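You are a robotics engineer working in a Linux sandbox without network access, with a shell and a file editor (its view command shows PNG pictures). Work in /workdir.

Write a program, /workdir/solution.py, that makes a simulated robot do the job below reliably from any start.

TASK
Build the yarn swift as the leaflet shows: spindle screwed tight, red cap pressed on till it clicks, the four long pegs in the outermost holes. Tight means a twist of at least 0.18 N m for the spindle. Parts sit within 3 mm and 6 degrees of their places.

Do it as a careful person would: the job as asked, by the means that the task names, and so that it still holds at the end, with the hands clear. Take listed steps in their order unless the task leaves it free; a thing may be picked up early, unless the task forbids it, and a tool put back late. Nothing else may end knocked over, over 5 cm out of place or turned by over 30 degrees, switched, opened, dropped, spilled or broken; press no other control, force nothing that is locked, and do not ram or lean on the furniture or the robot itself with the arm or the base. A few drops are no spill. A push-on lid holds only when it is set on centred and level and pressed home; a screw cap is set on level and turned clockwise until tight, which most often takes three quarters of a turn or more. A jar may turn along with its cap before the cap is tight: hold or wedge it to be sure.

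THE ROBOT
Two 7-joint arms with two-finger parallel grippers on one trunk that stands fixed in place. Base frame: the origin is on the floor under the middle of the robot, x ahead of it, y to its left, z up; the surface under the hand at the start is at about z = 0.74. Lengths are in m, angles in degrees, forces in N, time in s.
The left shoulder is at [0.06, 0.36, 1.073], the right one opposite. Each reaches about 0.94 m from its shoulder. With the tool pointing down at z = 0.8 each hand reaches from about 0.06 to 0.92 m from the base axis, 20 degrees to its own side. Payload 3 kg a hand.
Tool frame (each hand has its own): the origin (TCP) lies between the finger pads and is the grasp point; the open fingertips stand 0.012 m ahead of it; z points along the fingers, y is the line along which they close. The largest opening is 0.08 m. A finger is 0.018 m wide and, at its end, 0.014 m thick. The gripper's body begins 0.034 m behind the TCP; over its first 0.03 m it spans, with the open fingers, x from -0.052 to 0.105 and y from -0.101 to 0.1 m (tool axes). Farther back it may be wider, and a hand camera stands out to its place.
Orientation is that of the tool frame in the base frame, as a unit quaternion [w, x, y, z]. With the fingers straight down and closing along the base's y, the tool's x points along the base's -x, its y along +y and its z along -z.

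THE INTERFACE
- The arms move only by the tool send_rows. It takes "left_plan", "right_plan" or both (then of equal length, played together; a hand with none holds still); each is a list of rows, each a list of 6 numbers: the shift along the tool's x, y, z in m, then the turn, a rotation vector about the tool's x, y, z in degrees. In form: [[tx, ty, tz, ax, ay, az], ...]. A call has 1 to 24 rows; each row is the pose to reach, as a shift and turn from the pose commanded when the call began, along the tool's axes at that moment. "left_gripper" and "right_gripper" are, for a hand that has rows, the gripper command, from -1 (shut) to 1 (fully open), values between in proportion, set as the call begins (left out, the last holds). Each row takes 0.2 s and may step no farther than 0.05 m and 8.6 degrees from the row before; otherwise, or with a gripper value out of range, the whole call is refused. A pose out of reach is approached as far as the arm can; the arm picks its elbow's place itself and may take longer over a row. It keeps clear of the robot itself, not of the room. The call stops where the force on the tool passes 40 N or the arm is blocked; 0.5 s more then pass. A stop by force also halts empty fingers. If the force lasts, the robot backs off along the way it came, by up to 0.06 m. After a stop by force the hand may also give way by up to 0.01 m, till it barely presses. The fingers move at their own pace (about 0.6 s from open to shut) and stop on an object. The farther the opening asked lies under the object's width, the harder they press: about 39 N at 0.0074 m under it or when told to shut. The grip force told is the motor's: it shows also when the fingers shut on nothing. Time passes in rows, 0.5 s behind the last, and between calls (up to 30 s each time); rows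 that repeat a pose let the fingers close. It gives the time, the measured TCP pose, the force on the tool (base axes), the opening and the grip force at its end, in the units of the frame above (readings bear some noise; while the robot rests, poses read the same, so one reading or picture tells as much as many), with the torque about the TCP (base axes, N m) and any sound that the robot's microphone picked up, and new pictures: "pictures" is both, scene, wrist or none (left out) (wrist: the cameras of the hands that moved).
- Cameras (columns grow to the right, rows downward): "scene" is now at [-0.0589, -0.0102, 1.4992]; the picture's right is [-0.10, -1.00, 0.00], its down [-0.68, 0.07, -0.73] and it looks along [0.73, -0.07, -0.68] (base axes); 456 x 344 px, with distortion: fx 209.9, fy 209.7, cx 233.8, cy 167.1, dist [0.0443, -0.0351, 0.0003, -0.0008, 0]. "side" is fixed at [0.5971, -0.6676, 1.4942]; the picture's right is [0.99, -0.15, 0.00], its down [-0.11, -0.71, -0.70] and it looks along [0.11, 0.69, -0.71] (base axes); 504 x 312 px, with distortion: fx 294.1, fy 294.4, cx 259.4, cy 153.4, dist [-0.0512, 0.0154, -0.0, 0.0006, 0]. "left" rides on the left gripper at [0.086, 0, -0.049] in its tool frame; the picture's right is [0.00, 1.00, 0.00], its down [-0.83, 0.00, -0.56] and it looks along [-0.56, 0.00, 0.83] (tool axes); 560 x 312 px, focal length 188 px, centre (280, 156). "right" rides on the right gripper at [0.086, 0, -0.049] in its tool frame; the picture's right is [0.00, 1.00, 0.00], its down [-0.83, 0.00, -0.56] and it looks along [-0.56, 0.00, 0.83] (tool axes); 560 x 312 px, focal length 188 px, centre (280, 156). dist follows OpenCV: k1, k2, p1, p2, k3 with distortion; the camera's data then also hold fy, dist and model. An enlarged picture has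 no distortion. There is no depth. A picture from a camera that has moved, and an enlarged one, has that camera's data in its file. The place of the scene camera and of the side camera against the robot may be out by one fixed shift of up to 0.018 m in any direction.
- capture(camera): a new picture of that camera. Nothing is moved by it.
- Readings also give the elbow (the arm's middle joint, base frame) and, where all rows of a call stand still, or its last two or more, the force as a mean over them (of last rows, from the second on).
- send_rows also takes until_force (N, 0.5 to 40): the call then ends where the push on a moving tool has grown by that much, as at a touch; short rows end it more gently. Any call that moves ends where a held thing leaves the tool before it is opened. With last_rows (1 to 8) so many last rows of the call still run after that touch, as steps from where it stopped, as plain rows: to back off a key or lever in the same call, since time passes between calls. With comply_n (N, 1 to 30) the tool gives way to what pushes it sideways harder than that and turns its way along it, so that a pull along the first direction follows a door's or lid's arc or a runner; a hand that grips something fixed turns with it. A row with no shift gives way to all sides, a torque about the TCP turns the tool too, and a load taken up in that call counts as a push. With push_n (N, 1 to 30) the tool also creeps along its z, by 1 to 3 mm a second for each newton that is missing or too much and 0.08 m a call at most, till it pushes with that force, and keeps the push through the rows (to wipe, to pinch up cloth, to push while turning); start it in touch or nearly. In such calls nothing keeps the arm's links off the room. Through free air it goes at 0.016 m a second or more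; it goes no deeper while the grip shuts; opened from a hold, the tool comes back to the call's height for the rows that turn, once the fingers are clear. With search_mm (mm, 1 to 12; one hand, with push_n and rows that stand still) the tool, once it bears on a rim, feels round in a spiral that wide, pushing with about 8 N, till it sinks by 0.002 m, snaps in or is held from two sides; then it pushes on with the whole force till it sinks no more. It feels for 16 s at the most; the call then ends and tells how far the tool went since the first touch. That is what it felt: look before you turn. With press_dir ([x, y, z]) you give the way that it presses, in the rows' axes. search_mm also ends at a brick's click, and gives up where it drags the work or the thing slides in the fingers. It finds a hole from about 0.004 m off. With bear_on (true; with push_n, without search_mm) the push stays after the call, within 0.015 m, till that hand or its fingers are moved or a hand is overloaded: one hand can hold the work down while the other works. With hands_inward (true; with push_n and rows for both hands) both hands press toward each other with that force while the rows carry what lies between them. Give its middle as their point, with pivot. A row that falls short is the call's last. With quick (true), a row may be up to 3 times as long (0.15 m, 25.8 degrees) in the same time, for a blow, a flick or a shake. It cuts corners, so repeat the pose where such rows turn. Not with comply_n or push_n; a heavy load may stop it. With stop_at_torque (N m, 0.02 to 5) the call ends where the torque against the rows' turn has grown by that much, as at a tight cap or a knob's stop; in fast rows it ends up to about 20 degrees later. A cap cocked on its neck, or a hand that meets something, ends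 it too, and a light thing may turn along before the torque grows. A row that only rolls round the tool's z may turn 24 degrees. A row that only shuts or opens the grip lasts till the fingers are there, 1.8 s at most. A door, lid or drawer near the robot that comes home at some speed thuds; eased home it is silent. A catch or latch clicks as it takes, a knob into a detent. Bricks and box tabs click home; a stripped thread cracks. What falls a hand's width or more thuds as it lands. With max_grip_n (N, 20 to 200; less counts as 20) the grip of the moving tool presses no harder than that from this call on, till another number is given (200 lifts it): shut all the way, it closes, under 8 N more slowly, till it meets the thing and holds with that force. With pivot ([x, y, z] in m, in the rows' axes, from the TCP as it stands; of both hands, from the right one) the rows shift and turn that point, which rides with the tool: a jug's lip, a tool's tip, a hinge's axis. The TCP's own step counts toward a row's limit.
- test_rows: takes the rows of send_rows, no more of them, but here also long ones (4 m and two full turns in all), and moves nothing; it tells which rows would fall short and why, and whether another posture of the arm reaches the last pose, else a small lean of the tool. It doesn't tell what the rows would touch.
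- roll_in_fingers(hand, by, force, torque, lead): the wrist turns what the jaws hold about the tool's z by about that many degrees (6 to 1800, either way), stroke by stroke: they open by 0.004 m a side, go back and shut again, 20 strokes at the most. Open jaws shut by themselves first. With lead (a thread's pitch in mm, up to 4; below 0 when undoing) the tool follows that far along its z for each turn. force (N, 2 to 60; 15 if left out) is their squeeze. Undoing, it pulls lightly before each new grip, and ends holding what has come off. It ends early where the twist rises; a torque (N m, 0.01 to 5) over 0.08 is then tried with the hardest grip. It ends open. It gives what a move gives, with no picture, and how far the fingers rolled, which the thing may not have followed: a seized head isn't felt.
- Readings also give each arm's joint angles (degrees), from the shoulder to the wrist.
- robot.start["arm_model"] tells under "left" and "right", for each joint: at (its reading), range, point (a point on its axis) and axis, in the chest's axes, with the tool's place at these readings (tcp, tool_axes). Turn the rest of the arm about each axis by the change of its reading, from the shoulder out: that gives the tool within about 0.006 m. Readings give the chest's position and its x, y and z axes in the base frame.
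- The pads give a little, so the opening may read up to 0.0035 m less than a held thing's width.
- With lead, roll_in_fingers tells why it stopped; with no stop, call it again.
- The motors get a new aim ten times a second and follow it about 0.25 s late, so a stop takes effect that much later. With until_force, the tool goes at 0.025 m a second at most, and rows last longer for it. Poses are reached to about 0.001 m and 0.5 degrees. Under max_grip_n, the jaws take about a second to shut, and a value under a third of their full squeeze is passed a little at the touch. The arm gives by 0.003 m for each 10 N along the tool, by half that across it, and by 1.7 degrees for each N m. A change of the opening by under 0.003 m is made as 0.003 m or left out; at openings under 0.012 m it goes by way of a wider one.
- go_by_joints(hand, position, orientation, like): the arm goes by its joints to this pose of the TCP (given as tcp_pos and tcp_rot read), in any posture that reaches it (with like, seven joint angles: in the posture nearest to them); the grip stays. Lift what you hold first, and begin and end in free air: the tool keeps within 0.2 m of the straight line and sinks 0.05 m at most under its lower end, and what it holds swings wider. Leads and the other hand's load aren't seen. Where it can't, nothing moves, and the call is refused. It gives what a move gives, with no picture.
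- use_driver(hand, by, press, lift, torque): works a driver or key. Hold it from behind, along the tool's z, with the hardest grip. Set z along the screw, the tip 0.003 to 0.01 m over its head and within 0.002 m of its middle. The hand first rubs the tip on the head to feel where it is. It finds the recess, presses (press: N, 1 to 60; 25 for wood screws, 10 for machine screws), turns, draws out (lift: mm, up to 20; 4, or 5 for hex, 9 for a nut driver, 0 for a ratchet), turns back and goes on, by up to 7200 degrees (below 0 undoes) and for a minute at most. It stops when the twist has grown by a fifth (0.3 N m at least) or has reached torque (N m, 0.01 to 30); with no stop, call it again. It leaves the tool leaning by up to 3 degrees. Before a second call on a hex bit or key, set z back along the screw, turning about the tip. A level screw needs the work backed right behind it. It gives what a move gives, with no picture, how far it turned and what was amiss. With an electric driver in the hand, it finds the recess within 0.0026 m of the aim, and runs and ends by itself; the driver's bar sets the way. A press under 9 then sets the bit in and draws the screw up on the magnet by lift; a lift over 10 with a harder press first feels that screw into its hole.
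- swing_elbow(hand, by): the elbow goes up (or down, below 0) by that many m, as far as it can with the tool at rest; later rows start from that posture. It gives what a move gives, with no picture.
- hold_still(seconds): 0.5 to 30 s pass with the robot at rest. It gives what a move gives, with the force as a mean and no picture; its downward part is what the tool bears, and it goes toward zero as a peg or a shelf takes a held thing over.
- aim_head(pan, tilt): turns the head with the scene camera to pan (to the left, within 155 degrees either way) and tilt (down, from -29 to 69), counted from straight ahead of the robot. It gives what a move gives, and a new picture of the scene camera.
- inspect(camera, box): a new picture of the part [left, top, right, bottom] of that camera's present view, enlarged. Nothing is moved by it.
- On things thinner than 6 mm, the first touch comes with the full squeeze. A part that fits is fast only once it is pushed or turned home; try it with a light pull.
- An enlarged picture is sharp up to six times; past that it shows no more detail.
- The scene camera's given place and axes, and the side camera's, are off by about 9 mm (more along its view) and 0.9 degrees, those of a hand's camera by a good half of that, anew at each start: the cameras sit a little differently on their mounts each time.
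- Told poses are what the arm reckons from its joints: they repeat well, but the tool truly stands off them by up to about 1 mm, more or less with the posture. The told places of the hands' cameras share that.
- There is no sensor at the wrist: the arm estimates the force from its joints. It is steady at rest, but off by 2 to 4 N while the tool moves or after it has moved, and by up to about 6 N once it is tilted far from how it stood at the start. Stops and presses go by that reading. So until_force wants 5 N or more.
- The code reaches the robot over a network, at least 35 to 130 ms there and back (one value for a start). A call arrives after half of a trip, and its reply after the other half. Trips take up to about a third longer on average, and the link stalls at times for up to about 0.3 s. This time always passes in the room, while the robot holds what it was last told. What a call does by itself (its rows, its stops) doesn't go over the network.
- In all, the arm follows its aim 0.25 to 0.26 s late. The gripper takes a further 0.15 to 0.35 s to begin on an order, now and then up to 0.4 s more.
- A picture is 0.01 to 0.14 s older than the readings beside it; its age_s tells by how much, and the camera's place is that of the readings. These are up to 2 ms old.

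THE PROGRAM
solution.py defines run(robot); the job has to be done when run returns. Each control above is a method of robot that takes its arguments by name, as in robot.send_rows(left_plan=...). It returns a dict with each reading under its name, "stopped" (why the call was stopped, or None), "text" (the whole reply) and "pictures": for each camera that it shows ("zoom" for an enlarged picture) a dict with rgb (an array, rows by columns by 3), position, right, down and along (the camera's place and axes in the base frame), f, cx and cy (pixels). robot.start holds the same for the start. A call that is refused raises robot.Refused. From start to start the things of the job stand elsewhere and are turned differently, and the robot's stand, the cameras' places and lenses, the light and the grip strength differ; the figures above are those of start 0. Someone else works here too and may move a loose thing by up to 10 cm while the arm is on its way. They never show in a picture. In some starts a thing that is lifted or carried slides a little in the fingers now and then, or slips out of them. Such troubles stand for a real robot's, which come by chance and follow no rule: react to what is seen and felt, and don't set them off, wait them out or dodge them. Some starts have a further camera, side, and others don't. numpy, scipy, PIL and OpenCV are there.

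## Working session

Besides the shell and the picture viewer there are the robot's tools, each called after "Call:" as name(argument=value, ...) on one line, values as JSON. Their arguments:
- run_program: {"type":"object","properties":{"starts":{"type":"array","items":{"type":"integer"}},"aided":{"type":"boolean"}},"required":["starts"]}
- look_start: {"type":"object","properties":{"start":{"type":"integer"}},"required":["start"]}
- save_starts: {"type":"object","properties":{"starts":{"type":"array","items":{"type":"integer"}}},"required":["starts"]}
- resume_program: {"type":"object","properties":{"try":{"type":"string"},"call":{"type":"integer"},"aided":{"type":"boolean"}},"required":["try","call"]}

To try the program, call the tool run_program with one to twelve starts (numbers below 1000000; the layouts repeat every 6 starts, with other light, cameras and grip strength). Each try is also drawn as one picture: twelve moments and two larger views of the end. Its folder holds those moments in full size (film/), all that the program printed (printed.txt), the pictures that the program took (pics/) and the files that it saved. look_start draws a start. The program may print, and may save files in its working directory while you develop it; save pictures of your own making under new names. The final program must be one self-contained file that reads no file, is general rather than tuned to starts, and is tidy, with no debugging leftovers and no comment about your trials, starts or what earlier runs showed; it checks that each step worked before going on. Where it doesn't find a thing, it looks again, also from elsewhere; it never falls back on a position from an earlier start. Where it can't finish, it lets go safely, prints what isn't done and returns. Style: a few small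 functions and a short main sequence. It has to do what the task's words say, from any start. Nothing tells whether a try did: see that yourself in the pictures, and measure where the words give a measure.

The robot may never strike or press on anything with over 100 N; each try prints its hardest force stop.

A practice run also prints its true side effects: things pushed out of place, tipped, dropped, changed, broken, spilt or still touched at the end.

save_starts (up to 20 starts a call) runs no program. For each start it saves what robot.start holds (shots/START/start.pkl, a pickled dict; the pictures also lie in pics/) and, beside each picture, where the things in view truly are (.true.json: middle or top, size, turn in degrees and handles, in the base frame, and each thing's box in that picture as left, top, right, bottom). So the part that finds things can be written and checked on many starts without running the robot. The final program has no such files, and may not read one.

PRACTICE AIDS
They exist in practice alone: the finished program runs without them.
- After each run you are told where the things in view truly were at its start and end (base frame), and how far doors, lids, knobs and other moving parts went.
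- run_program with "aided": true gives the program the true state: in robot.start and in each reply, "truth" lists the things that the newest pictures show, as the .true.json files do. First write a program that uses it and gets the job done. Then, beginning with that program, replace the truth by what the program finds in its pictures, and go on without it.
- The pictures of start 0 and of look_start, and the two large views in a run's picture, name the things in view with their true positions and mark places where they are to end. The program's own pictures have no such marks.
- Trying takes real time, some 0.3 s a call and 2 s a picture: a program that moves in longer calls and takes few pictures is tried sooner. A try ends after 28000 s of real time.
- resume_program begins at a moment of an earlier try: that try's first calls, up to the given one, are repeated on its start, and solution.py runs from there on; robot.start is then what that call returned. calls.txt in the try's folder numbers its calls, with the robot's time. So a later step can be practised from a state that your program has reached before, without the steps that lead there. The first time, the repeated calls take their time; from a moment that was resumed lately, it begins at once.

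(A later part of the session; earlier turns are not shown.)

```bash
cd /workdir; python3 -c "
import json,pickle,cv2,numpy as np
for s in range(20):
    th={}
    import glob
    for f in glob.glob(f'shots/{s}/pics/*.true.json'):
        for t in json.load(open(f))['things']:
            th[(t['name'],tuple(t['centre']))]=t
    st=pickle.load(open(f'shots/{s}/start.pkl','rb'))
    print('--',s,st['left_tcp_pos'],st['right_tcp_pos'],st['chest position'],st['head pan, tilt'],list(st['pictures']))
    if s<8:
      for k in sorted(th): 
        t=th[k]; print('   ',t['name'],t['centre'],t['size'],t['yaw'],t['foot_top_z'])
    else:
      for k in sorted(th): 
        t=th[k]
        if t['name'] in('swift foot','spindle'): print('   ',t['name'],t['centre'],t['size'],t['yaw'],t['foot_top_z'])
"
python3 -c "
import cv2,numpy as np
rows=[]
for s in range(6):
    ims=[cv2.imread(f'shots/{s}/pics/000_{c}.png') for c in ('scene','left','right')]
    ims=[cv2.copyMakeBorder(i,0,344-i.shape[0],0,0,0) for i in ims]
    rows.append(np.hstack(ims))
cv2.imwrite('pics/a.png',np.vstack(rows[:3]));cv2.imwrite('pics/b.png',np.vstack(rows[3:]))
"
```

```text
-- 0 [0.5848, 0.1501, 0.9951] [0.5198, -0.3113, 1.0435] [-0.0001, -0.0002, 1.073] [-5.5, 42.8] ['scene', 'right', 'left', 'side']
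    bearing washer [0.865, -0.353, 0.774] [0.042, 0.042, 0.005] -92.0 [0.772, 0.777]
    cross foot [0.804, 0.177, 0.75] [0.24, 0.04, 0.02] 2.0 [0.74, 0.76]
    dark swift arm [0.678, -0.097, 0.748] [0.46, 0.03, 0.016] -90.0 [0.74, 0.756]
    pale swift arm [0.594, -0.103, 0.748] [0.46, 0.03, 0.016] -88.0 [0.74, 0.756]
    parts board [0.83, -0.342, 0.758] [0.19, 0.13, 0.036] -92.0 [0.74, 0.776]
    peg holder [0.802, 0.285, 0.75] [0.05, 0.23, 0.02] -87.0 [0.74, 0.76]
    skein peg [0.757, 0.283, 0.798] [0.014, 0.014, 0.104] -87.0 [0.746, 0.85]
    skein peg [0.802, 0.285, 0.798] [0.014, 0.014, 0.104] -87.0 [0.746, 0.85]
    skein peg [0.847, 0.287, 0.798] [0.014, 0.014, 0.104] -87.0 [0.746, 0.85]
    skein peg [0.892, 0.289, 0.798] [0.014, 0.014, 0.104] -87.0 [0.746, 0.85]
    spacer ring [0.867, -0.288, 0.777] [0.036, 0.036, 0.01] -92.0 [0.772, 0.782]
    spindle [0.796, -0.301, 0.786] [0.03, 0.03, 0.08] -92.0 [0.746, 0.825]
    spindle cap [0.794, -0.381, 0.776] [0.026, 0.026, 0.024] -92.0 [0.764, 0.788]
    swift foot [0.806, -0.067, 0.75] [0.24, 0.04, 0.02] -117.0 [0.74, 0.76]
    top washer [0.864, -0.408, 0.774] [0.028, 0.028, 0.005] -92.0 [0.772, 0.777]
    yarn end peg [0.712, 0.281, 0.773] [0.013, 0.013, 0.054] -87.0 [0.746, 0.8]
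-- 1 [0.5245, 0.179, 1.06] [0.602, -0.2608, 1.0695] [0.0, 0.0002, 1.0728] [-4.4, 44.6] ['scene', 'right', 'left', 'side']
    bearing washer [0.866, -0.352, 0.774] [0.042, 0.042, 0.005] -89.0 [0.772, 0.777]
    cross foot [0.809, 0.166, 0.75] [0.24, 0.04, 0.02] -3.0 [0.74, 0.76]
    dark swift arm [0.681, -0.121, 0.748] [0.46, 0.03, 0.016] -96.0 [0.74, 0.756]
    pale swift arm [0.571, -0.049, 0.748] [0.46, 0.03, 0.016] -89.0 [0.74, 0.756]
    parts board [0.831, -0.342, 0.758] [0.19, 0.13, 0.036] -89.0 [0.74, 0.776]
    peg holder [0.76, 0.299, 0.75] [0.05, 0.23, 0.02] -61.0 [0.74, 0.76]
    skein peg [0.721, 0.277, 0.798] [0.014, 0.014, 0.104] -61.0 [0.746, 0.85]
    skein peg [0.76, 0.299, 0.798] [0.014, 0.014, 0.104] -61.0 [0.746, 0.85]
    skein peg [0.8, 0.321, 0.798] [0.014, 0.014, 0.104] -61.0 [0.746, 0.85]
    skein peg [0.839, 0.343, 0.798] [0.014, 0.014, 0.104] -61.0 [0.746, 0.85]
    spacer ring [0.865, -0.287, 0.777] [0.036, 0.036, 0.01] -89.0 [0.772, 0.782]
    spindle [0.795, -0.303, 0.786] [0.03, 0.03, 0.08] -89.0 [0.746, 0.825]
    spindle cap [0.797, -0.383, 0.776] [0.026, 0.026, 0.024] -89.0 [0.764, 0.788]
    swift foot [0.769, -0.037, 0.75] [0.24, 0.04, 0.02] -95.0 [0.74, 0.76]
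    top washer [0.867, -0.407, 0.774] [0.028, 0.028, 0.005] -89.0 [0.772, 0.777]
    yarn end peg [0.682, 0.255, 0.773] [0.013, 0.013, 0.054] -61.0 [0.746, 0.8]
-- 2 [0.3887, 0.622, 1.0116] [0.5753, -0.2969, 1.021] [-0.0001, 0.0, 1.0731] [-4.4, 44.5] ['scene', 'right', 'left', 'side']
    bearing washer [0.849, -0.314, 0.774] [0.042, 0.042, 0.005] -79.0 [0.772, 0.777]
    cross foot [0.805, 0.184, 0.75] [0.24, 0.04, 0.02] 7.0 [0.74, 0.76]
    dark swift arm [0.666, -0.098, 0.748] [0.46, 0.03, 0.016] -86.0 [0.74, 0.756]
    pale swift arm [0.592, -0.12, 0.748] [0.46, 0.03, 0.016] -92.0 [0.74, 0.756]
    parts board [0.813, -0.311, 0.758] [0.19, 0.13, 0.036] -79.0 [0.74, 0.776]
    skein peg [0.767, 0.305, 0.798] [0.014, 0.014, 0.104] -56.0 [0.746, 0.85]
    skein peg [0.804, 0.33, 0.798] [0.014, 0.014, 0.104] -56.0 [0.746, 0.85]
    skein peg [0.842, 0.355, 0.798] [0.014, 0.014, 0.104] -56.0 [0.746, 0.85]
    skein peg [0.879, 0.38, 0.798] [0.014, 0.014, 0.104] -56.0 [0.746, 0.85]
    spacer ring [0.837, -0.251, 0.777] [0.036, 0.036, 0.01] -79.0 [0.772, 0.782]
    spindle [0.771, -0.278, 0.786] [0.03, 0.03, 0.08] -79.0 [0.746, 0.825]
    spindle cap [0.786, -0.357, 0.776] [0.026, 0.026, 0.024] -79.0 [0.764, 0.788]
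    swift foot [0.833, -0.005, 0.75] [0.24, 0.04, 0.02] -64.0 [0.74, 0.76]
    top washer [0.86, -0.368, 0.774] [0.028, 0.028, 0.005] -79.0 [0.772, 0.777]
    yarn end peg [0.729, 0.28, 0.773] [0.013, 0.013, 0.054] -56.0 [0.746, 0.8]
-- 3 [0.6224, 0.1676, 1.07] [0.3502, -0.6625, 1.0248] [0.0001, -0.0001, 1.073] [3.3, 43.5] ['scene', 'right', 'left', 'side']
    bearing washer [0.851, -0.306, 0.774] [0.042, 0.042, 0.005] -100.0 [0.772, 0.777]
    cross foot [0.802, 0.193, 0.75] [0.24, 0.04, 0.02] 9.0 [0.74, 0.76]
    dark swift arm [0.681, -0.11, 0.748] [0.46, 0.03, 0.016] -89.0 [0.74, 0.756]
    pale swift arm [0.621, -0.006, 0.748] [0.46, 0.03, 0.016] -90.0 [0.74, 0.756]
    peg holder [0.686, 0.305, 0.75] [0.05, 0.23, 0.02] -100.0 [0.74, 0.76]
    skein peg [0.642, 0.313, 0.798] [0.014, 0.014, 0.104] -100.0 [0.746, 0.85]
    skein peg [0.686, 0.305, 0.798] [0.014, 0.014, 0.104] -100.0 [0.746, 0.85]
    skein peg [0.73, 0.297, 0.798] [0.014, 0.014, 0.104] -100.0 [0.746, 0.85]
    skein peg [0.775, 0.289, 0.798] [0.014, 0.014, 0.104] -100.0 [0.746, 0.85]
    spacer ring [0.862, -0.242, 0.777] [0.036, 0.036, 0.01] -100.0 [0.772, 0.782]
    spindle [0.79, -0.245, 0.786] [0.03, 0.03, 0.08] -100.0 [0.746, 0.825]
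    spindle cap [0.777, -0.324, 0.776] [0.026, 0.026, 0.024] -100.0 [0.764, 0.788]
    swift foot [0.815, 0.003, 0.75] [0.24, 0.04, 0.02] -55.0 [0.74, 0.76]
    top washer [0.841, -0.36, 0.774] [0.028, 0.028, 0.005] -100.0 [0.772, 0.777]
    yarn end peg [0.597, 0.321, 0.773] [0.013, 0.013, 0.054] -100.0 [0.746, 0.8]
-- 4 [0.5355, 0.1122, 1.0235] [0.5209, -0.3274, 1.0044] [0.0001, -0.0001, 1.0729] [-1.7, 42.7] ['scene', 'right', 'left', 'side']
    bearing washer [0.84, -0.336, 0.774] [0.042, 0.042, 0.005] -96.0 [0.772, 0.777]
    cross foot [0.89, 0.205, 0.75] [0.24, 0.04, 0.02] 1.0 [0.74, 0.76]
    dark swift arm [0.68, -0.06, 0.748] [0.46, 0.03, 0.016] -90.0 [0.74, 0.756]
    pale swift arm [0.622, -0.028, 0.748] [0.46, 0.03, 0.016] -93.0 [0.74, 0.756]
    parts board [0.806, -0.323, 0.758] [0.19, 0.13, 0.036] -96.0 [0.74, 0.776]
    peg holder [0.705, 0.311, 0.75] [0.05, 0.23, 0.02] -91.0 [0.74, 0.76]
    skein peg [0.66, 0.312, 0.798] [0.014, 0.014, 0.104] -91.0 [0.746, 0.85]
    skein peg [0.705, 0.311, 0.798] [0.014, 0.014, 0.104] -91.0 [0.746, 0.85]
    skein peg [0.75, 0.31, 0.798] [0.014, 0.014, 0.104] -91.0 [0.746, 0.85]
    skein peg [0.795, 0.309, 0.798] [0.014, 0.014, 0.104] -91.0 [0.746, 0.85]
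    spacer ring [0.846, -0.272, 0.777] [0.036, 0.036, 0.01] -96.0 [0.772, 0.782]
    spindle [0.775, -0.279, 0.786] [0.03, 0.03, 0.08] -96.0 [0.746, 0.825]
    spindle cap [0.767, -0.359, 0.776] [0.026, 0.026, 0.024] -96.0 [0.764, 0.788]
    swift foot [0.823, -0.053, 0.75] [0.24, 0.04, 0.02] -99.0 [0.74, 0.76]
    top washer [0.834, -0.391, 0.774] [0.028, 0.028, 0.005] -96.0 [0.772, 0.777]
    yarn end peg [0.615, 0.312, 0.773] [0.013, 0.013, 0.054] -91.0 [0.746, 0.8]
-- 5 [0.5644, 0.2223, 1.0337] [0.3327, -0.6794, 1.0336] [0.0001, -0.0001, 1.0731] [0.8, 43.9] ['scene', 'right', 'left', 'side']
    bearing washer [0.855, -0.352, 0.774] [0.042, 0.042, 0.005] -60.0 [0.772, 0.777]
    cross foot [0.85, 0.182, 0.75] [0.24, 0.04, 0.02] 1.0 [0.74, 0.76]
    dark swift arm [0.664, -0.003, 0.748] [0.46, 0.03, 0.016] -89.0 [0.74, 0.756]
    pale swift arm [0.601, -0.059, 0.748] [0.46, 0.03, 0.016] -88.0 [0.74, 0.756]
    peg holder [0.81, 0.326, 0.75] [0.05, 0.23, 0.02] -102.0 [0.74, 0.76]
    skein peg [0.766, 0.336, 0.798] [0.014, 0.014, 0.104] -102.0 [0.746, 0.85]
    skein peg [0.81, 0.326, 0.798] [0.014, 0.014, 0.104] -102.0 [0.746, 0.85]
    skein peg [0.854, 0.317, 0.798] [0.014, 0.014, 0.104] -102.0 [0.746, 0.85]
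    skein peg [0.898, 0.307, 0.798] [0.014, 0.014, 0.104] -102.0 [0.746, 0.85]
    spacer ring [0.822, -0.296, 0.777] [0.036, 0.036, 0.01] -60.0 [0.772, 0.782]
    spindle [0.769, -0.344, 0.786] [0.03, 0.03, 0.08] -60.0 [0.746, 0.825]
    spindle cap [0.809, -0.413, 0.776] [0.026, 0.026, 0.024] -60.0 [0.764, 0.788]
    swift foot [0.769, -0.048, 0.75] [0.24, 0.04, 0.02] -91.0 [0.74, 0.76]
    top washer [0.883, -0.399, 0.774] [0.028, 0.028, 0.005] -60.0 [0.772, 0.777]
    yarn end peg [0.722, 0.345, 0.773] [0.013, 0.013, 0.054] -102.0 [0.746, 0.8]
-- 6 [0.5551, 0.1501, 1.0403] [0.3282, -0.6829, 1.0482] [0.0002, 0.0001, 1.073] [-2.4, 43.2] ['scene', 'right', 'left', 'side']
    bearing washer [0.865, -0.353, 0.774] [0.042, 0.042, 0.005] -92.0 [0.772, 0.777]
    cross foot [0.804, 0.177, 0.75] [0.24, 0.04, 0.02] 2.0 [0.74, 0.76]
    dark swift arm [0.678, -0.097, 0.748] [0.46, 0.03, 0.016] -90.0 [0.74, 0.756]
    pale swift arm [0.594, -0.103, 0.748] [0.46, 0.03, 0.016] -88.0 [0.74, 0.756]
    peg holder [0.802, 0.285, 0.75] [0.05, 0.23, 0.02] -87.0 [0.74, 0.76]
    skein peg [0.757, 0.283, 0.798] [0.014, 0.014, 0.104] -87.0 [0.746, 0.85]
    skein peg [0.802, 0.285, 0.798] [0.014, 0.014, 0.104] -87.0 [0.746, 0.85]
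    skein peg [0.847, 0.287, 0.798] [0.014, 0.014, 0.104] -87.0 [0.746, 0.85]
    skein peg [0.892, 0.289, 0.798] [0.014, 0.014, 0.104] -87.0 [0.746, 0.85]
    spacer ring [0.867, -0.288, 0.777] [0.036, 0.036, 0.01] -92.0 [0.772, 0.782]
    spindle [0.796, -0.301, 0.786] [0.03, 0.03, 0.08] -92.0 [0.746, 0.825]
    spindle cap [0.794, -0.381, 0.776] [0.026, 0.026, 0.024] -92.0 [0.764, 0.788]
    swift foot [0.806, -0.067, 0.75] [0.24, 0.04, 0.02] -117.0 [0.74, 0.76]
    top washer [0.864, -0.408, 0.774] [0.028, 0.028, 0.005] -92.0 [0.772, 0.777]
    yarn end peg [0.712, 0.281, 0.773] [0.013, 0.013, 0.054] -87.0 [0.746, 0.8]
-- 7 [0.6506, 0.1789, 1.0249] [0.3373, -0.6753, 1.016] [0.0002, -0.0, 1.0731] [-0.4, 45.1] ['scene', 'right', 'left', 'side']
    bearing washer [0.866, -0.352, 0.774] [0.042, 0.042, 0.005] -89.0 [0.772, 0.777]
    cross foot [0.809, 0.166, 0.75] [0.24, 0.04, 0.02] -3.0 [0.74, 0.76]
    dark swift arm [0.681, -0.121, 0.748] [0.46, 0.03, 0.016] -96.0 [0.74, 0.756]
    pale swift arm [0.571, -0.049, 0.748] [0.46, 0.03, 0.016] -89.0 [0.74, 0.756]
    peg holder [0.76, 0.299, 0.75] [0.05, 0.23, 0.02] -61.0 [0.74, 0.76]
    skein peg [0.721, 0.277, 0.798] [0.014, 0.014, 0.104] -61.0 [0.746, 0.85]
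    skein peg [0.76, 0.299, 0.798] [0.014, 0.014, 0.104] -61.0 [0.746, 0.85]
    skein peg [0.8, 0.321, 0.798] [0.014, 0.014, 0.104] -61.0 [0.746, 0.85]
    skein peg [0.839, 0.343, 0.798] [0.014, 0.014, 0.104] -61.0 [0.746, 0.85]
    spacer ring [0.865, -0.287, 0.777] [0.036, 0.036, 0.01] -89.0 [0.772, 0.782]
    spindle [0.795, -0.303, 0.786] [0.03, 0.03, 0.08] -89.0 [0.746, 0.825]
    spindle cap [0.797, -0.383, 0.776] [0.026, 0.026, 0.024] -89.0 [0.764, 0.788]
    swift foot [0.769, -0.037, 0.75] [0.24, 0.04, 0.02] -95.0 [0.74, 0.76]
    top washer [0.867, -0.407, 0.774] [0.028, 0.028, 0.005] -89.0 [0.772, 0.777]
    yarn end peg [0.682, 0.255, 0.773] [0.013, 0.013, 0.054] -61.0 [0.746, 0.8]
-- 8 [0.6381, 0.1919, 0.9836] [0.4999, -0.258, 1.0805] [0.0, 0.0, 1.0729] [-1.0, 43.2] ['scene', 'right', 'left', 'side']
    spindle [0.771, -0.278, 0.786] [0.03, 0.03, 0.08] -79.0 [0.746, 0.825]
    swift foot [0.833, -0.005, 0.75] [0.24, 0.04, 0.02] -64.0 [0.74, 0.76]
-- 9 [0.5321, 0.192, 1.0005] [0.3506, -0.6626, 1.0285] [0.0001, 0.0001, 1.0731] [-7.7, 37.6] ['scene', 'right', 'left', 'side']
    spindle [0.79, -0.245, 0.786] [0.03, 0.03, 0.08] -100.0 [0.746, 0.825]
    swift foot [0.815, 0.003, 0.75] [0.24, 0.04, 0.02] -55.0 [0.74, 0.76]
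-- 10 [0.5638, 0.1883, 1.0605] [0.523, -0.3254, 1.07] [0.0001, -0.0001, 1.0729] [-2.7, 31.7] ['scene', 'right', 'left', 'side']
    spindle [0.775, -0.279, 0.786] [0.03, 0.03, 0.08] -96.0 [0.746, 0.825]
    swift foot [0.823, -0.053, 0.75] [0.24, 0.04, 0.02] -99.0 [0.74, 0.76]
-- 11 [0.5719, 0.1163, 1.0677] [0.5511, -0.2551, 1.0301] [0.0, -0.0002, 1.0729] [-1.3, 44.3] ['scene', 'right', 'left', 'side']
    spindle [0.769, -0.344, 0.786] [0.03, 0.03, 0.08] -60.0 [0.746, 0.825]
    swift foot [0.769, -0.048, 0.75] [0.24, 0.04, 0.02] -91.0 [0.74, 0.76]
-- 12 [0.4017, 0.6038, 1.0021] [0.4312, -0.2892, 1.0523] [0.0, 0.0001, 1.0729] [-6.4, 44.7] ['scene', 'right', 'left', 'side']
    spindle [0.796, -0.301, 0.786] [0.03, 0.03, 0.08] -92.0 [0.746, 0.825]
    swift foot [0.806, -0.067, 0.75] [0.24, 0.04, 0.02] -117.0 [0.74, 0.76]
-- 13 [0.6524, 0.1391, 1.051] [0.5848, -0.2618, 1.0845] [-0.0001, -0.0001, 1.073] [0.3, 44.3] ['scene', 'right', 'left', 'side']
    spindle [0.795, -0.303, 0.786] [0.03, 0.03, 0.08] -89.0 [0.746, 0.825]
    swift foot [0.769, -0.037, 0.75] [0.24, 0.04, 0.02] -95.0 [0.74, 0.76]
-- 14 [0.5557, 0.168, 1.0556] [0.633, -0.2777, 1.0524] [-0.0001, -0.0001, 1.0729] [-4.2, 43.5] ['scene', 'right', 'left', 'side']
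    spindle [0.771, -0.278, 0.786] [0.03, 0.03, 0.08] -79.0 [0.746, 0.825]
    swift foot [0.833, -0.005, 0.75] [0.24, 0.04, 0.02] -64.0 [0.74, 0.76]
-- 15 [0.4852, 0.2092, 1.0332] [0.5632, -0.3468, 1.0181] [0.0002, -0.0, 1.0728] [9.8, 51.8] ['scene', 'right', 'left', 'side']
    spindle [0.79, -0.245, 0.786] [0.03, 0.03, 0.08] -100.0 [0.746, 0.825]
    swift foot [0.815, 0.003, 0.75] [0.24, 0.04, 0.02] -55.0 [0.74, 0.76]
-- 16 [0.6159, 0.1785, 1.0564] [0.6213, -0.2667, 0.9949] [0.0002, -0.0001, 1.073] [4.0, 44.3] ['scene', 'right', 'left', 'side']
    spindle [0.775, -0.279, 0.786] [0.03, 0.03, 0.08] -96.0 [0.746, 0.825]
    swift foot [0.823, -0.053, 0.75] [0.24, 0.04, 0.02] -99.0 [0.74, 0.76]
-- 17 [0.5703, 0.2021, 1.0421] [0.3323, -0.6793, 1.0254] [-0.0, -0.0001, 1.0729] [0.1, 43.8] ['scene', 'right', 'left', 'side']
    spindle [0.769, -0.344, 0.786] [0.03, 0.03, 0.08] -60.0 [0.746, 0.825]
    swift foot [0.769, -0.048, 0.75] [0.24, 0.04, 0.02] -91.0 [0.74, 0.76]
-- 18 [0.5694, 0.2033, 1.0657] [0.4943, -0.3465, 1.0038] [0.0001, -0.0, 1.0731] [-4.1, 43.1] ['scene', 'right', 'left', 'side']
    spindle [0.796, -0.301, 0.786] [0.03, 0.03, 0.08] -92.0 [0.746, 0.825]
    swift foot [0.806, -0.067, 0.75] [0.24, 0.04, 0.02] -117.0 [0.74, 0.76]
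-- 19 [0.6344, 0.2361, 1.0441] [0.3368, -0.6757, 1.0019] [0.0001, -0.0, 1.0732] [-0.3, 44.2] ['scene', 'right', 'left', 'side']
    spindle [0.795, -0.303, 0.786] [0.03, 0.03, 0.08] -89.0 [0.746, 0.825]
    swift foot [0.769, -0.037, 0.75] [0.24, 0.04, 0.02] -95.0 [0.74, 0.76]
```

View /workdir/pics/a.png

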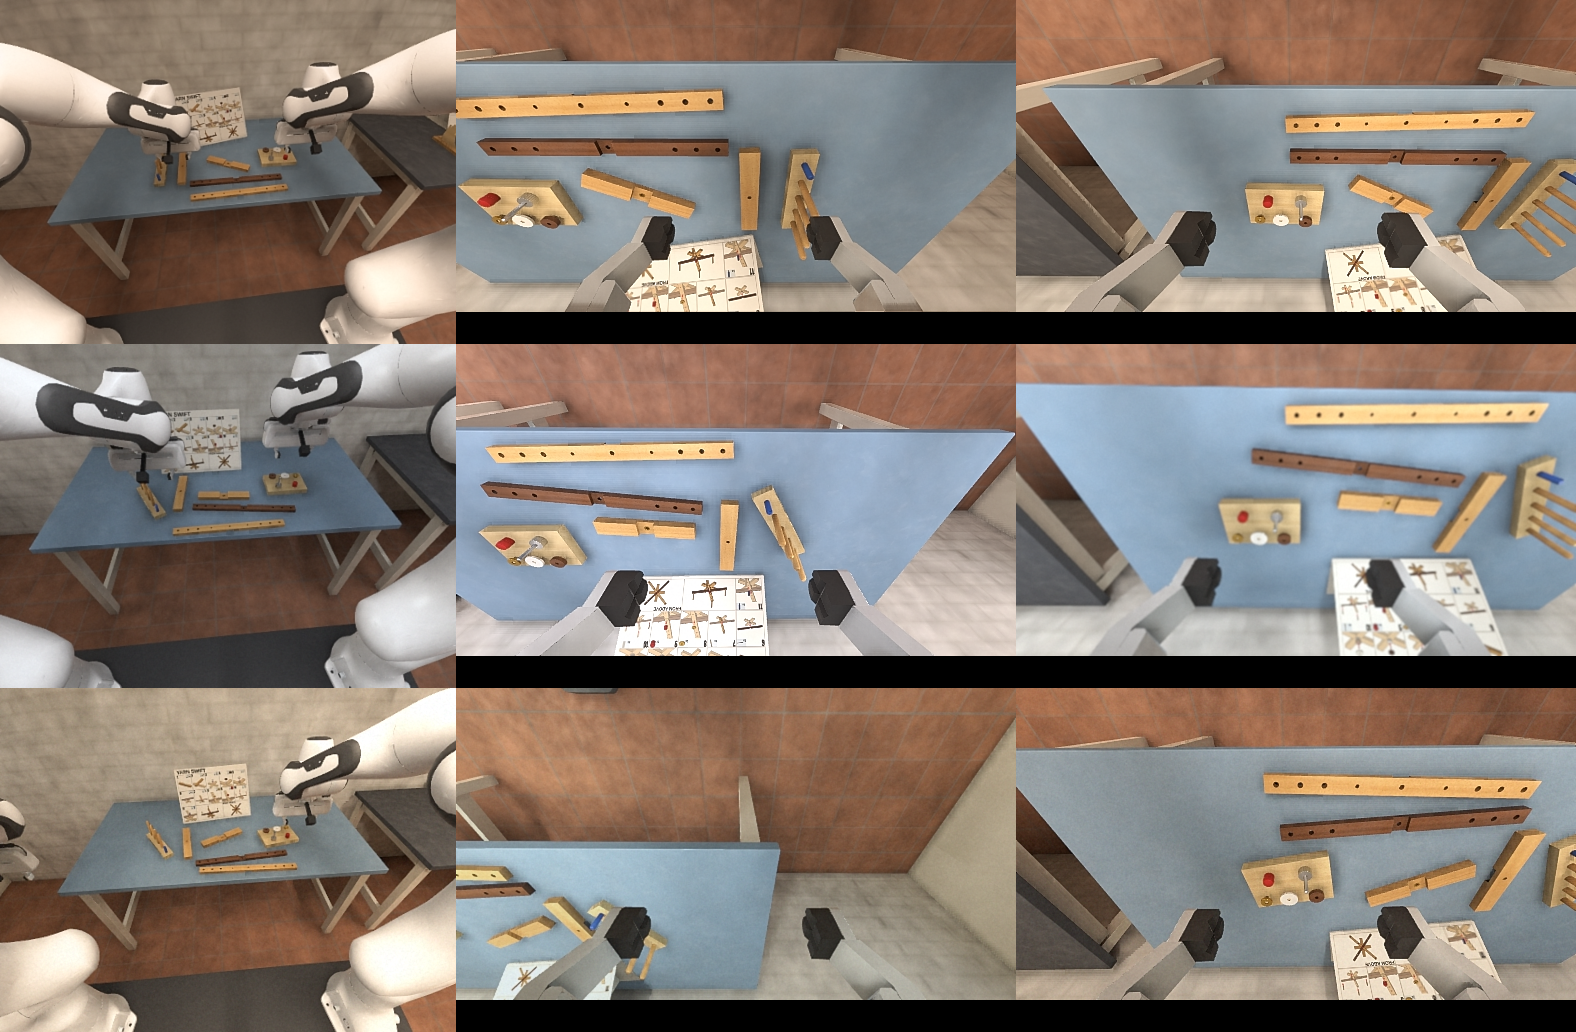

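View /workdir/pics/b.png

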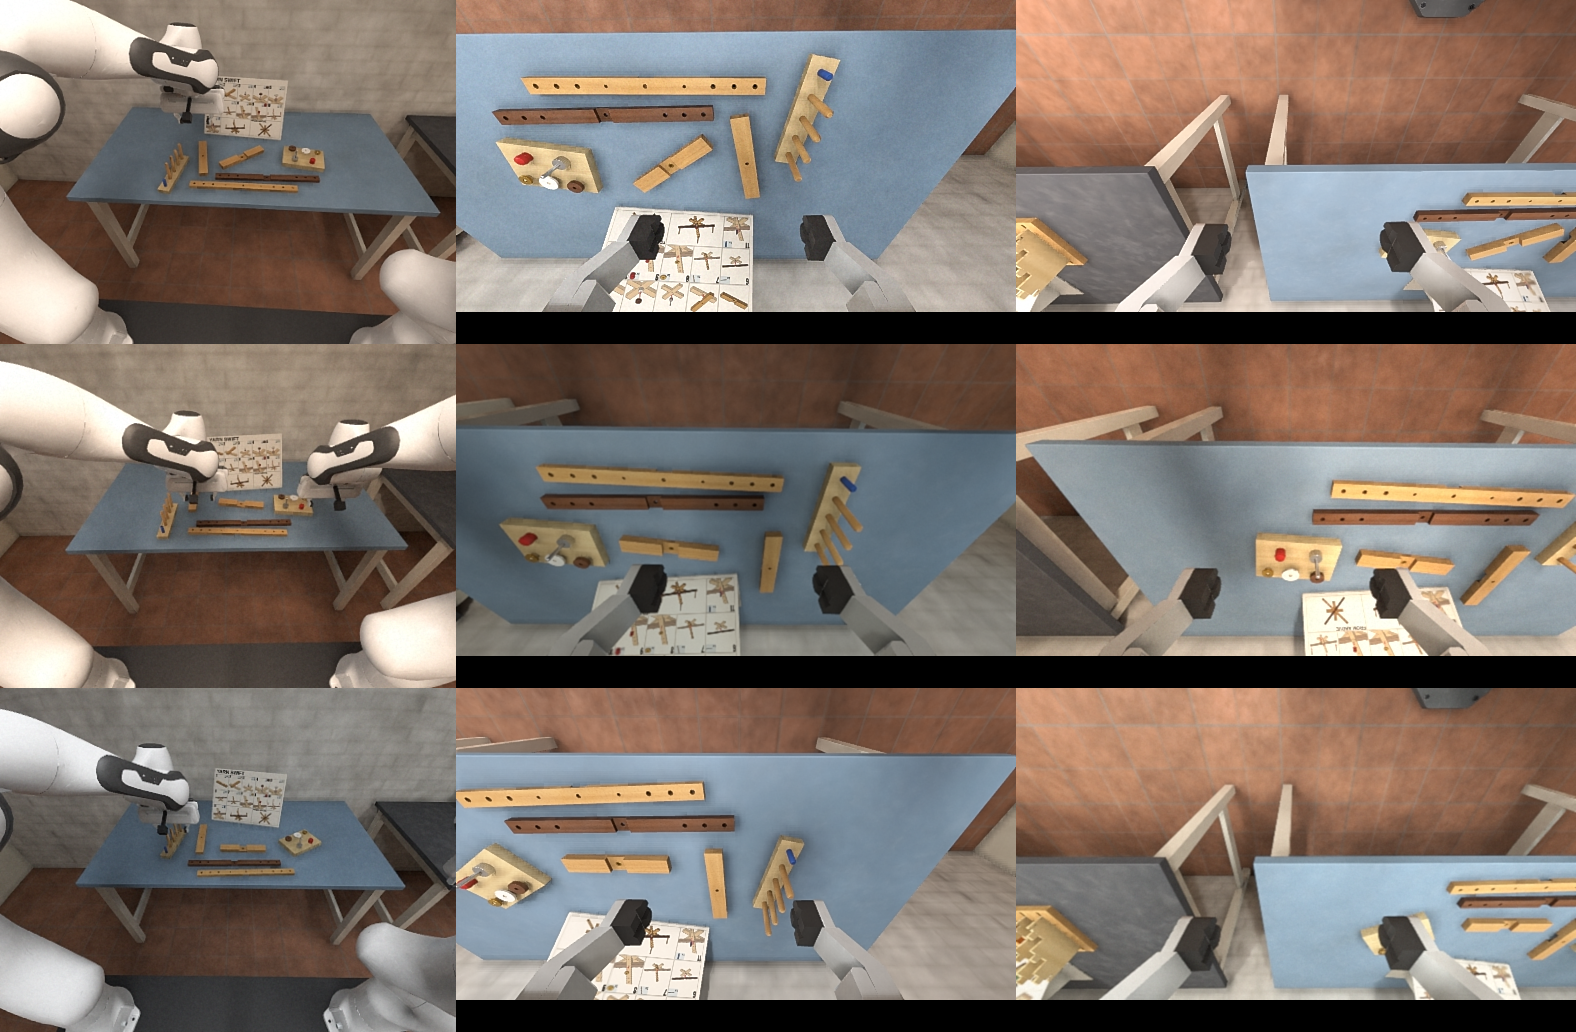

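```bash
cd /workdir; mkdir -p dev; cat > dev/base.py <<'EOF'
import numpy as np, cv2, time
from scipy.spatial.transform import Rotation as Rot

def quat_R(q):
    return Rot.from_quat([q[1], q[2], q[3], q[0]]).as_matrix()
DOWN = quat_R([0, 0, 1, 0])
def rz(d): return Rot.from_euler('z', d, degrees=True).as_matrix()
def ry(d): return Rot.from_euler('y', d, degrees=True).as_matrix()
def rx(d): return Rot.from_euler('x', d, degrees=True).as_matrix()

class Hand:
    def __init__(s, robot, name):
        s.r, s.n = robot, name
        s.last = robot.start
        s.p = np.array(robot.start[name + '_tcp_pos'], float)
        s.R = quat_R(robot.start[name + '_tcp_rot'])
    def sync(s):
        s.p = np.array(s.last[s.n + '_tcp_pos'], float)
        s.R = quat_R(s.last[s.n + '_tcp_rot'])
    def move(s, p, R=None, step=0.04, turn=7.5, grip=None, hold=0, **kw):
        p = np.array(p, float); R = s.R if R is None else R
        while True:
            d = s.R.T @ (p - s.p); rv = Rot.from_matrix(s.R.T @ R).as_rotvec(degrees=True)
            n = max(1, int(np.ceil(max(np.linalg.norm(d) / step, np.linalg.norm(rv) / turn))))
            m = min(n, 24 - hold)
            rows = [list(map(float, np.r_[d, rv] * (i + 1) / n)) for i in range(m)]
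            if m == n: rows += [rows[-1]] * hold
            a = {s.n + '_plan': rows}
            if grip is not None: a[s.n + '_gripper'] = grip
            s.last = s.r.send_rows(**a, **kw)
            if s.last['stopped']:
                print('stopped', s.last['text'][:600]); s.sync(); return s.last
            s.p = s.p + s.R @ (d * m / n); s.R = s.R @ Rot.from_rotvec(rv * m / n, degrees=True).as_matrix()
            if m == n: return s.last
EOF
cat dev/base.py > solution.py; cat >> solution.py <<'EOF'
def run(robot):
    L, R = Hand(robot,'left'), Hand(robot,'right')
    R.move([0.45,-0.5,1.05])
    L.move([0.45,0.5,1.05])
    r = robot.inspect(camera='scene', box=[165,80,255,150])
    print(r['text'])
    L.move([0.78,0.04,1.0], ry(-25)@DOWN, pictures='wrist')
    print(L.last['text'])
    for b in ([160,60,400,260],[180,70,290,170],[270,70,380,170],[180,150,290,250],[270,150,380,250]):
        r = robot.inspect(camera='left', box=b)
        print(r['pictures']['zoom']['rgb'].shape, r['pictures']['zoom']['f'])
EOF
```

```text
(no output)
```

Call:
run_program(starts=[0], aided=true)

```text
start 0: the program ran to its end; ended at 8 s after 9 calls; force stops 0; side effects: none; picture: runs/002_start0/film.png
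truly, at the start (base frame, m): swift foot middle [0.806, -0.067, 0.75], turned -117.0 degrees; cross foot middle [0.804, 0.177, 0.75], turned 2.0 degrees; spacer ring middle [0.867, -0.288, 0.777], turned -92.0 degrees; bearing washer middle [0.865, -0.353, 0.774], turned -92.0 degrees; top washer middle [0.864, -0.408, 0.774], turned -92.0 degrees; dark swift arm middle [0.678, -0.097, 0.748], turned -90.0 degrees; pale swift arm middle [0.594, -0.103, 0.748], turned -88.0 degrees; skein peg middle [0.757, 0.283, 0.798], turned -87.0 degrees; skein peg middle [0.802, 0.285, 0.798], turned -87.0 degrees; skein peg middle [0.847, 0.287, 0.798], turned -87.0 degrees; skein peg middle [0.892, 0.289, 0.798], turned -87.0 degrees; yarn end peg middle [0.712, 0.281, 0.773], turned -87.0 degrees; spindle middle [0.796, -0.301, 0.786], turned -92.0 degrees; spindle cap middle [0.794, -0.381, 0.776], turned -92.0 degrees; peg holder middle [0.802, 0.285, 0.75], turned -87.0 degrees; parts board middle [0.83, -0.342, 0.758], turned -92.0 degrees
truly, at the end (base frame, m): swift foot middle [0.806, -0.067, 0.75], turned -117.0 degrees; cross foot middle [0.804, 0.177, 0.75], turned 2.0 degrees; spacer ring middle [0.867, -0.288, 0.777], turned -92.0 degrees; bearing washer middle [0.865, -0.353, 0.774], turned -92.0 degrees; top washer middle [0.864, -0.408, 0.774], turned -92.0 degrees; dark swift arm middle [0.678, -0.097, 0.748], turned -90.0 degrees; pale swift arm middle [0.594, -0.103, 0.748], turned -88.0 degrees; skein peg middle [0.757, 0.283, 0.798], turned -87.0 degrees; skein peg middle [0.802, 0.285, 0.798], turned -87.0 degrees; skein peg middle [0.847, 0.287, 0.798], turned -87.0 degrees; skein peg middle [0.892, 0.289, 0.798], turned -87.0 degrees; yarn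 end peg middle [0.712, 0.281, 0.773], turned -87.0 degrees; spindle middle [0.796, -0.301, 0.786], turned -92.0 degrees; spindle cap middle [0.794, -0.381, 0.776], turned -92.0 degrees; peg holder middle [0.802, 0.285, 0.75], turned -87.0 degrees; leaflet middle [1.112, 0.012, 0.873], turned -77.0 degrees
4.98 times; it has an f, cx and cy of its own
time: 8.0
left_tcp_pos: [0.7799, 0.0393, 1.0001]
left_tcp_rot: [0.216, -0.002, 0.976, 0.001]
left_wrist_force: [0.1, 1.5, 1.0]
left_ft_torque: [-0.11, 0.1, -0.06]
left_opening: 0.0799
left_gripper_force: 0.0
left_joint angles: [25.4, 36.7, -0.1, 83.1, -16.9, 38.8, 36.8]
left_elbow: [0.2899, 0.2511, 1.277]
right_tcp_pos: [0.4499, -0.4999, 1.0502]
right_tcp_rot: [0.0, 0.0, 1.0, 0.0]
right_wrist_force: [1.1, 0.9, 0.5]
right_ft_torque: [0.11, -0.01, 0.05]
right_opening: 0.0799
right_gripper_force: 0.0
right_joint angles: [-9.2, -22.1, -10.1, 144.8, -4.5, 57.1, -16.2]
right_elbow: [0.0139, -0.367, 1.3959]
left joints allow a turn about the tool's z of: [260.0, -110.0]
chest position: [-0.0003, -0.0, 1.073]
chest axes: [[1.0, 0.0, 0.0002], [0.0, 1.0, -0.0002], [-0.0002, 0.0002, 1.0]]
head pan, tilt: [-5.5, 42.8]
(312, 560, 3) 293.1
(312, 560, 3) 586.2
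(312, 560, 3) 586.2
(312, 560, 3) 586.2
(312, 560, 3) 586.2
```

```bash
cd /workdir; ls -R runs/002_start0; cat runs/002_start0/calls.txt
```

```text
runs/002_start0:
calls.txt
film
film.png
pics
printed.txt
solution.py

runs/002_start0/film:
00_0s.png
01_0s.png
02_0s.png
03_8s.png
04_8s.png
05_8s.png
06_8s.png
07_8s.png
08_8s.png
09_8s.png
10_8s.png
11_8s.png

runs/002_start0/pics:
000_left.json
000_left.png
000_right.json
000_right.png
000_scene.json
000_scene.png
000_side.json
000_side.png
003_zoom.json
003_zoom.png
004_left.json
004_left.png
006_zoom.json
006_zoom.png
007_zoom.json
007_zoom.png
008_zoom.json
008_zoom.png
009_zoom.json
009_zoom.png
010_zoom.json
010_zoom.png
1 1.8 s send_rows
2 4.4 s send_rows
3 4.5 s inspect
4 8.0 s send_rows
5 8.1 s inspect
6 8.2 s inspect
7 8.3 s inspect
8 8.4 s inspect
9 8.4 s inspect
```

View /workdir/runs/002_start0/film.png

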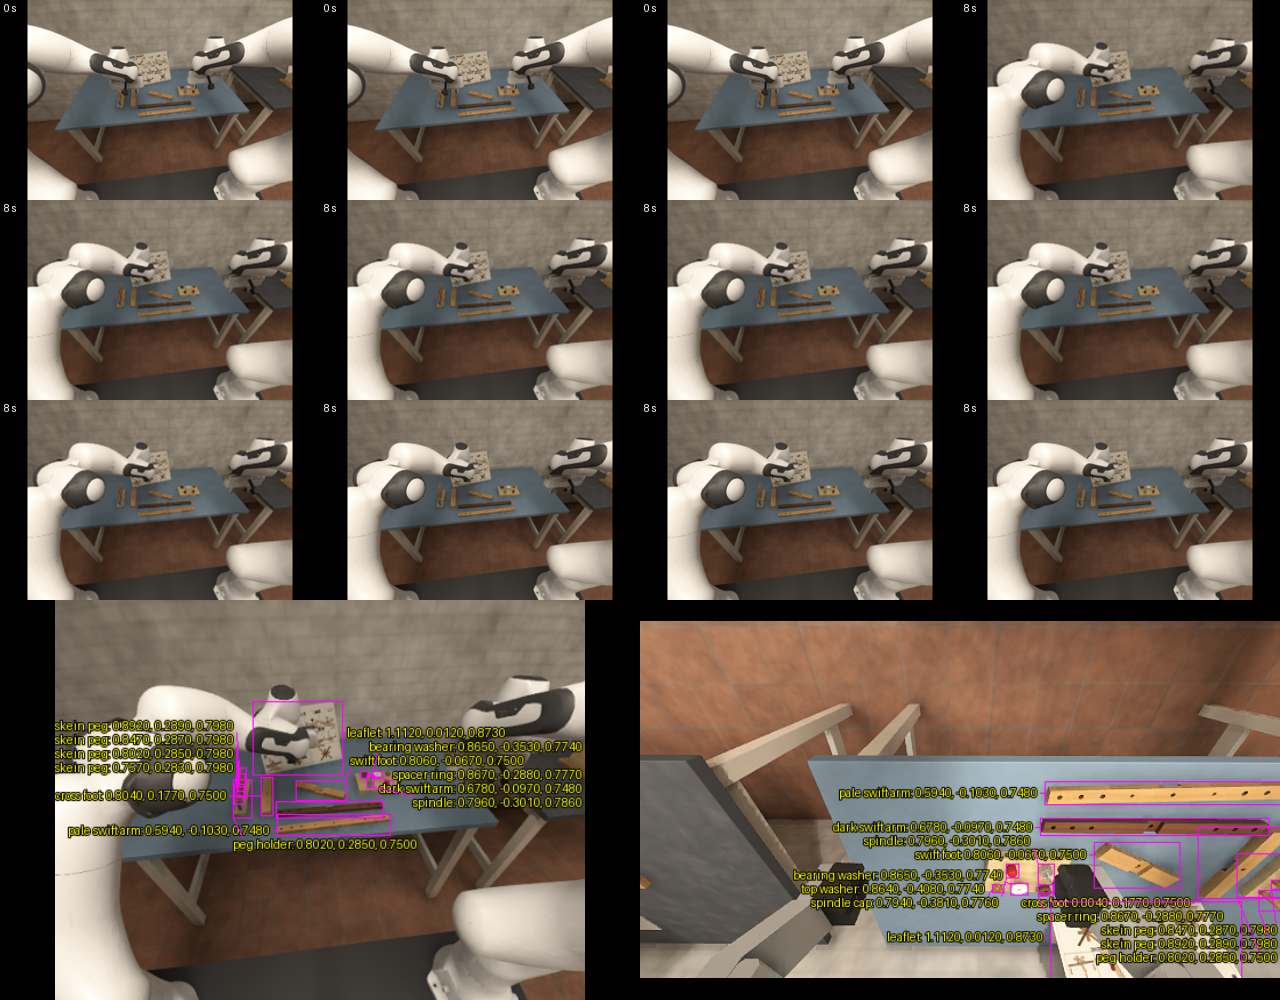

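```bash
cd /workdir; python3 -c "
import cv2,numpy as np
d='runs/002_start0/pics/'
ims=[cv2.imread(d+n+'.png') for n in ['004_left','006_zoom','007_zoom','008_zoom','009_zoom','010_zoom']]
ims=[cv2.rotate(i,cv2.ROTATE_180) for i in ims]
cv2.imwrite('pics/a.png',np.vstack([np.hstack(ims[0:2]),np.hstack([ims[5],ims[4]]),np.hstack([ims[3],ims[2]])]))
"
```

```text
(no output)
```

View /workdir/pics/a.png

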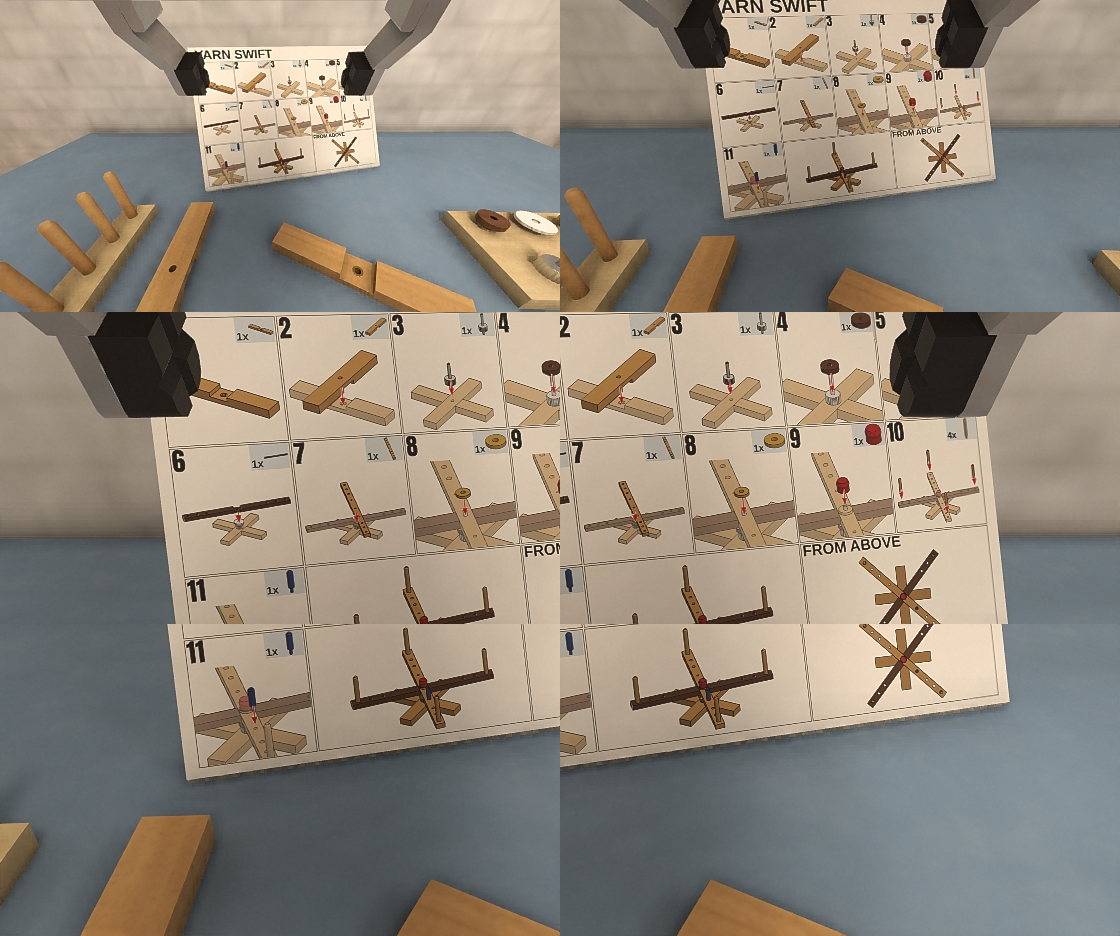

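View /workdir/runs/002_start0/pics/003_zoom.png

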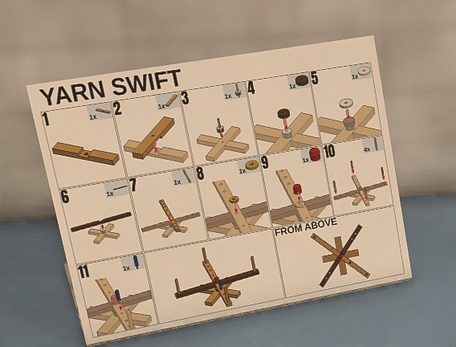

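```bash
cd /workdir; cat dev/base.py > solution.py; cat >> solution.py <<'EOF'
def zoom(robot, cam, pt, k):
    c = robot.capture(camera=cam)['pictures'][cam] if not hasattr(zoom,'c') or zoom.c is None else zoom.c
    zoom.c = c
    d = np.array(pt) - c['position']
    u = c['cx'] + c['f'] * d @ c['right'] / (d @ c['along']); v = c['cy'] + c['f'] * d @ c['down'] / (d @ c['along'])
    w, h = 280 / k, 156 / k
    u = np.clip(u, w, 560 - w); v = np.clip(v, h, 312 - h)
    r = robot.inspect(camera=cam, box=[int(u - w), int(v - h), int(u + w), int(v + h)])
    z = r['pictures']['zoom']
    print({k_: v_ for k_, v_ in z.items() if k_ != 'rgb'}, [int(u - w), int(v - h), int(u + w), int(v + h)])
    return z
def run(robot):
    L, R = Hand(robot,'left'), Hand(robot,'right')
    R.move([0.45,-0.5,1.05])
    L.move([0.80,0.04,1.03], ry(-25)@DOWN, pictures='wrist')
    for b in ([225,150,318,202],[290,150,383,202],[290,110,383,162],[225,110,318,162],[160,110,253,162],[160,150,253,202]):
        r = robot.inspect(camera='left', box=b)
    L.move([0.76,0.20,0.92], DOWN); zoom.c=None
    zoom(robot,'left',[0.757,0.283,0.8],2.5)
    zoom(robot,'left',[0.712,0.281,0.775],4)
    zoom(robot,'left',[0.804,0.177,0.76],4)
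    L.move([0.5,0.4,1.0], DOWN)
    R.move([0.79,-0.34,0.87], DOWN); zoom.c=None
    for p in ([0.796,-0.301,0.795],[0.794,-0.381,0.776],[0.867,-0.288,0.777],[0.865,-0.353,0.774],[0.864,-0.408,0.774]):
        zoom(robot,'right',p,4)
    R.move([0.80,-0.067,0.87], DOWN); zoom.c=None
    zoom(robot,'right',[0.806,-0.067,0.75],4)
    R.move([0.66,-0.1,0.87], DOWN); zoom.c=None
    zoom(robot,'right',[0.678,-0.097,0.75],4)
    R.move([0.55,-0.1,0.87], DOWN); zoom.c=None
    zoom(robot,'right',[0.594,-0.103,0.75],3)
    R.move([0.70,-0.34,0.83], ry(-30)@DOWN); zoom.c=None
    for p in ([0.796,-0.301,0.795],[0.794,-0.381,0.776],[0.867,-0.288,0.777],[0.865,-0.353,0.774],[0.864,-0.408,0.774]):
        zoom(robot,'right',p,5)
EOF
```

```text
(no output)
```

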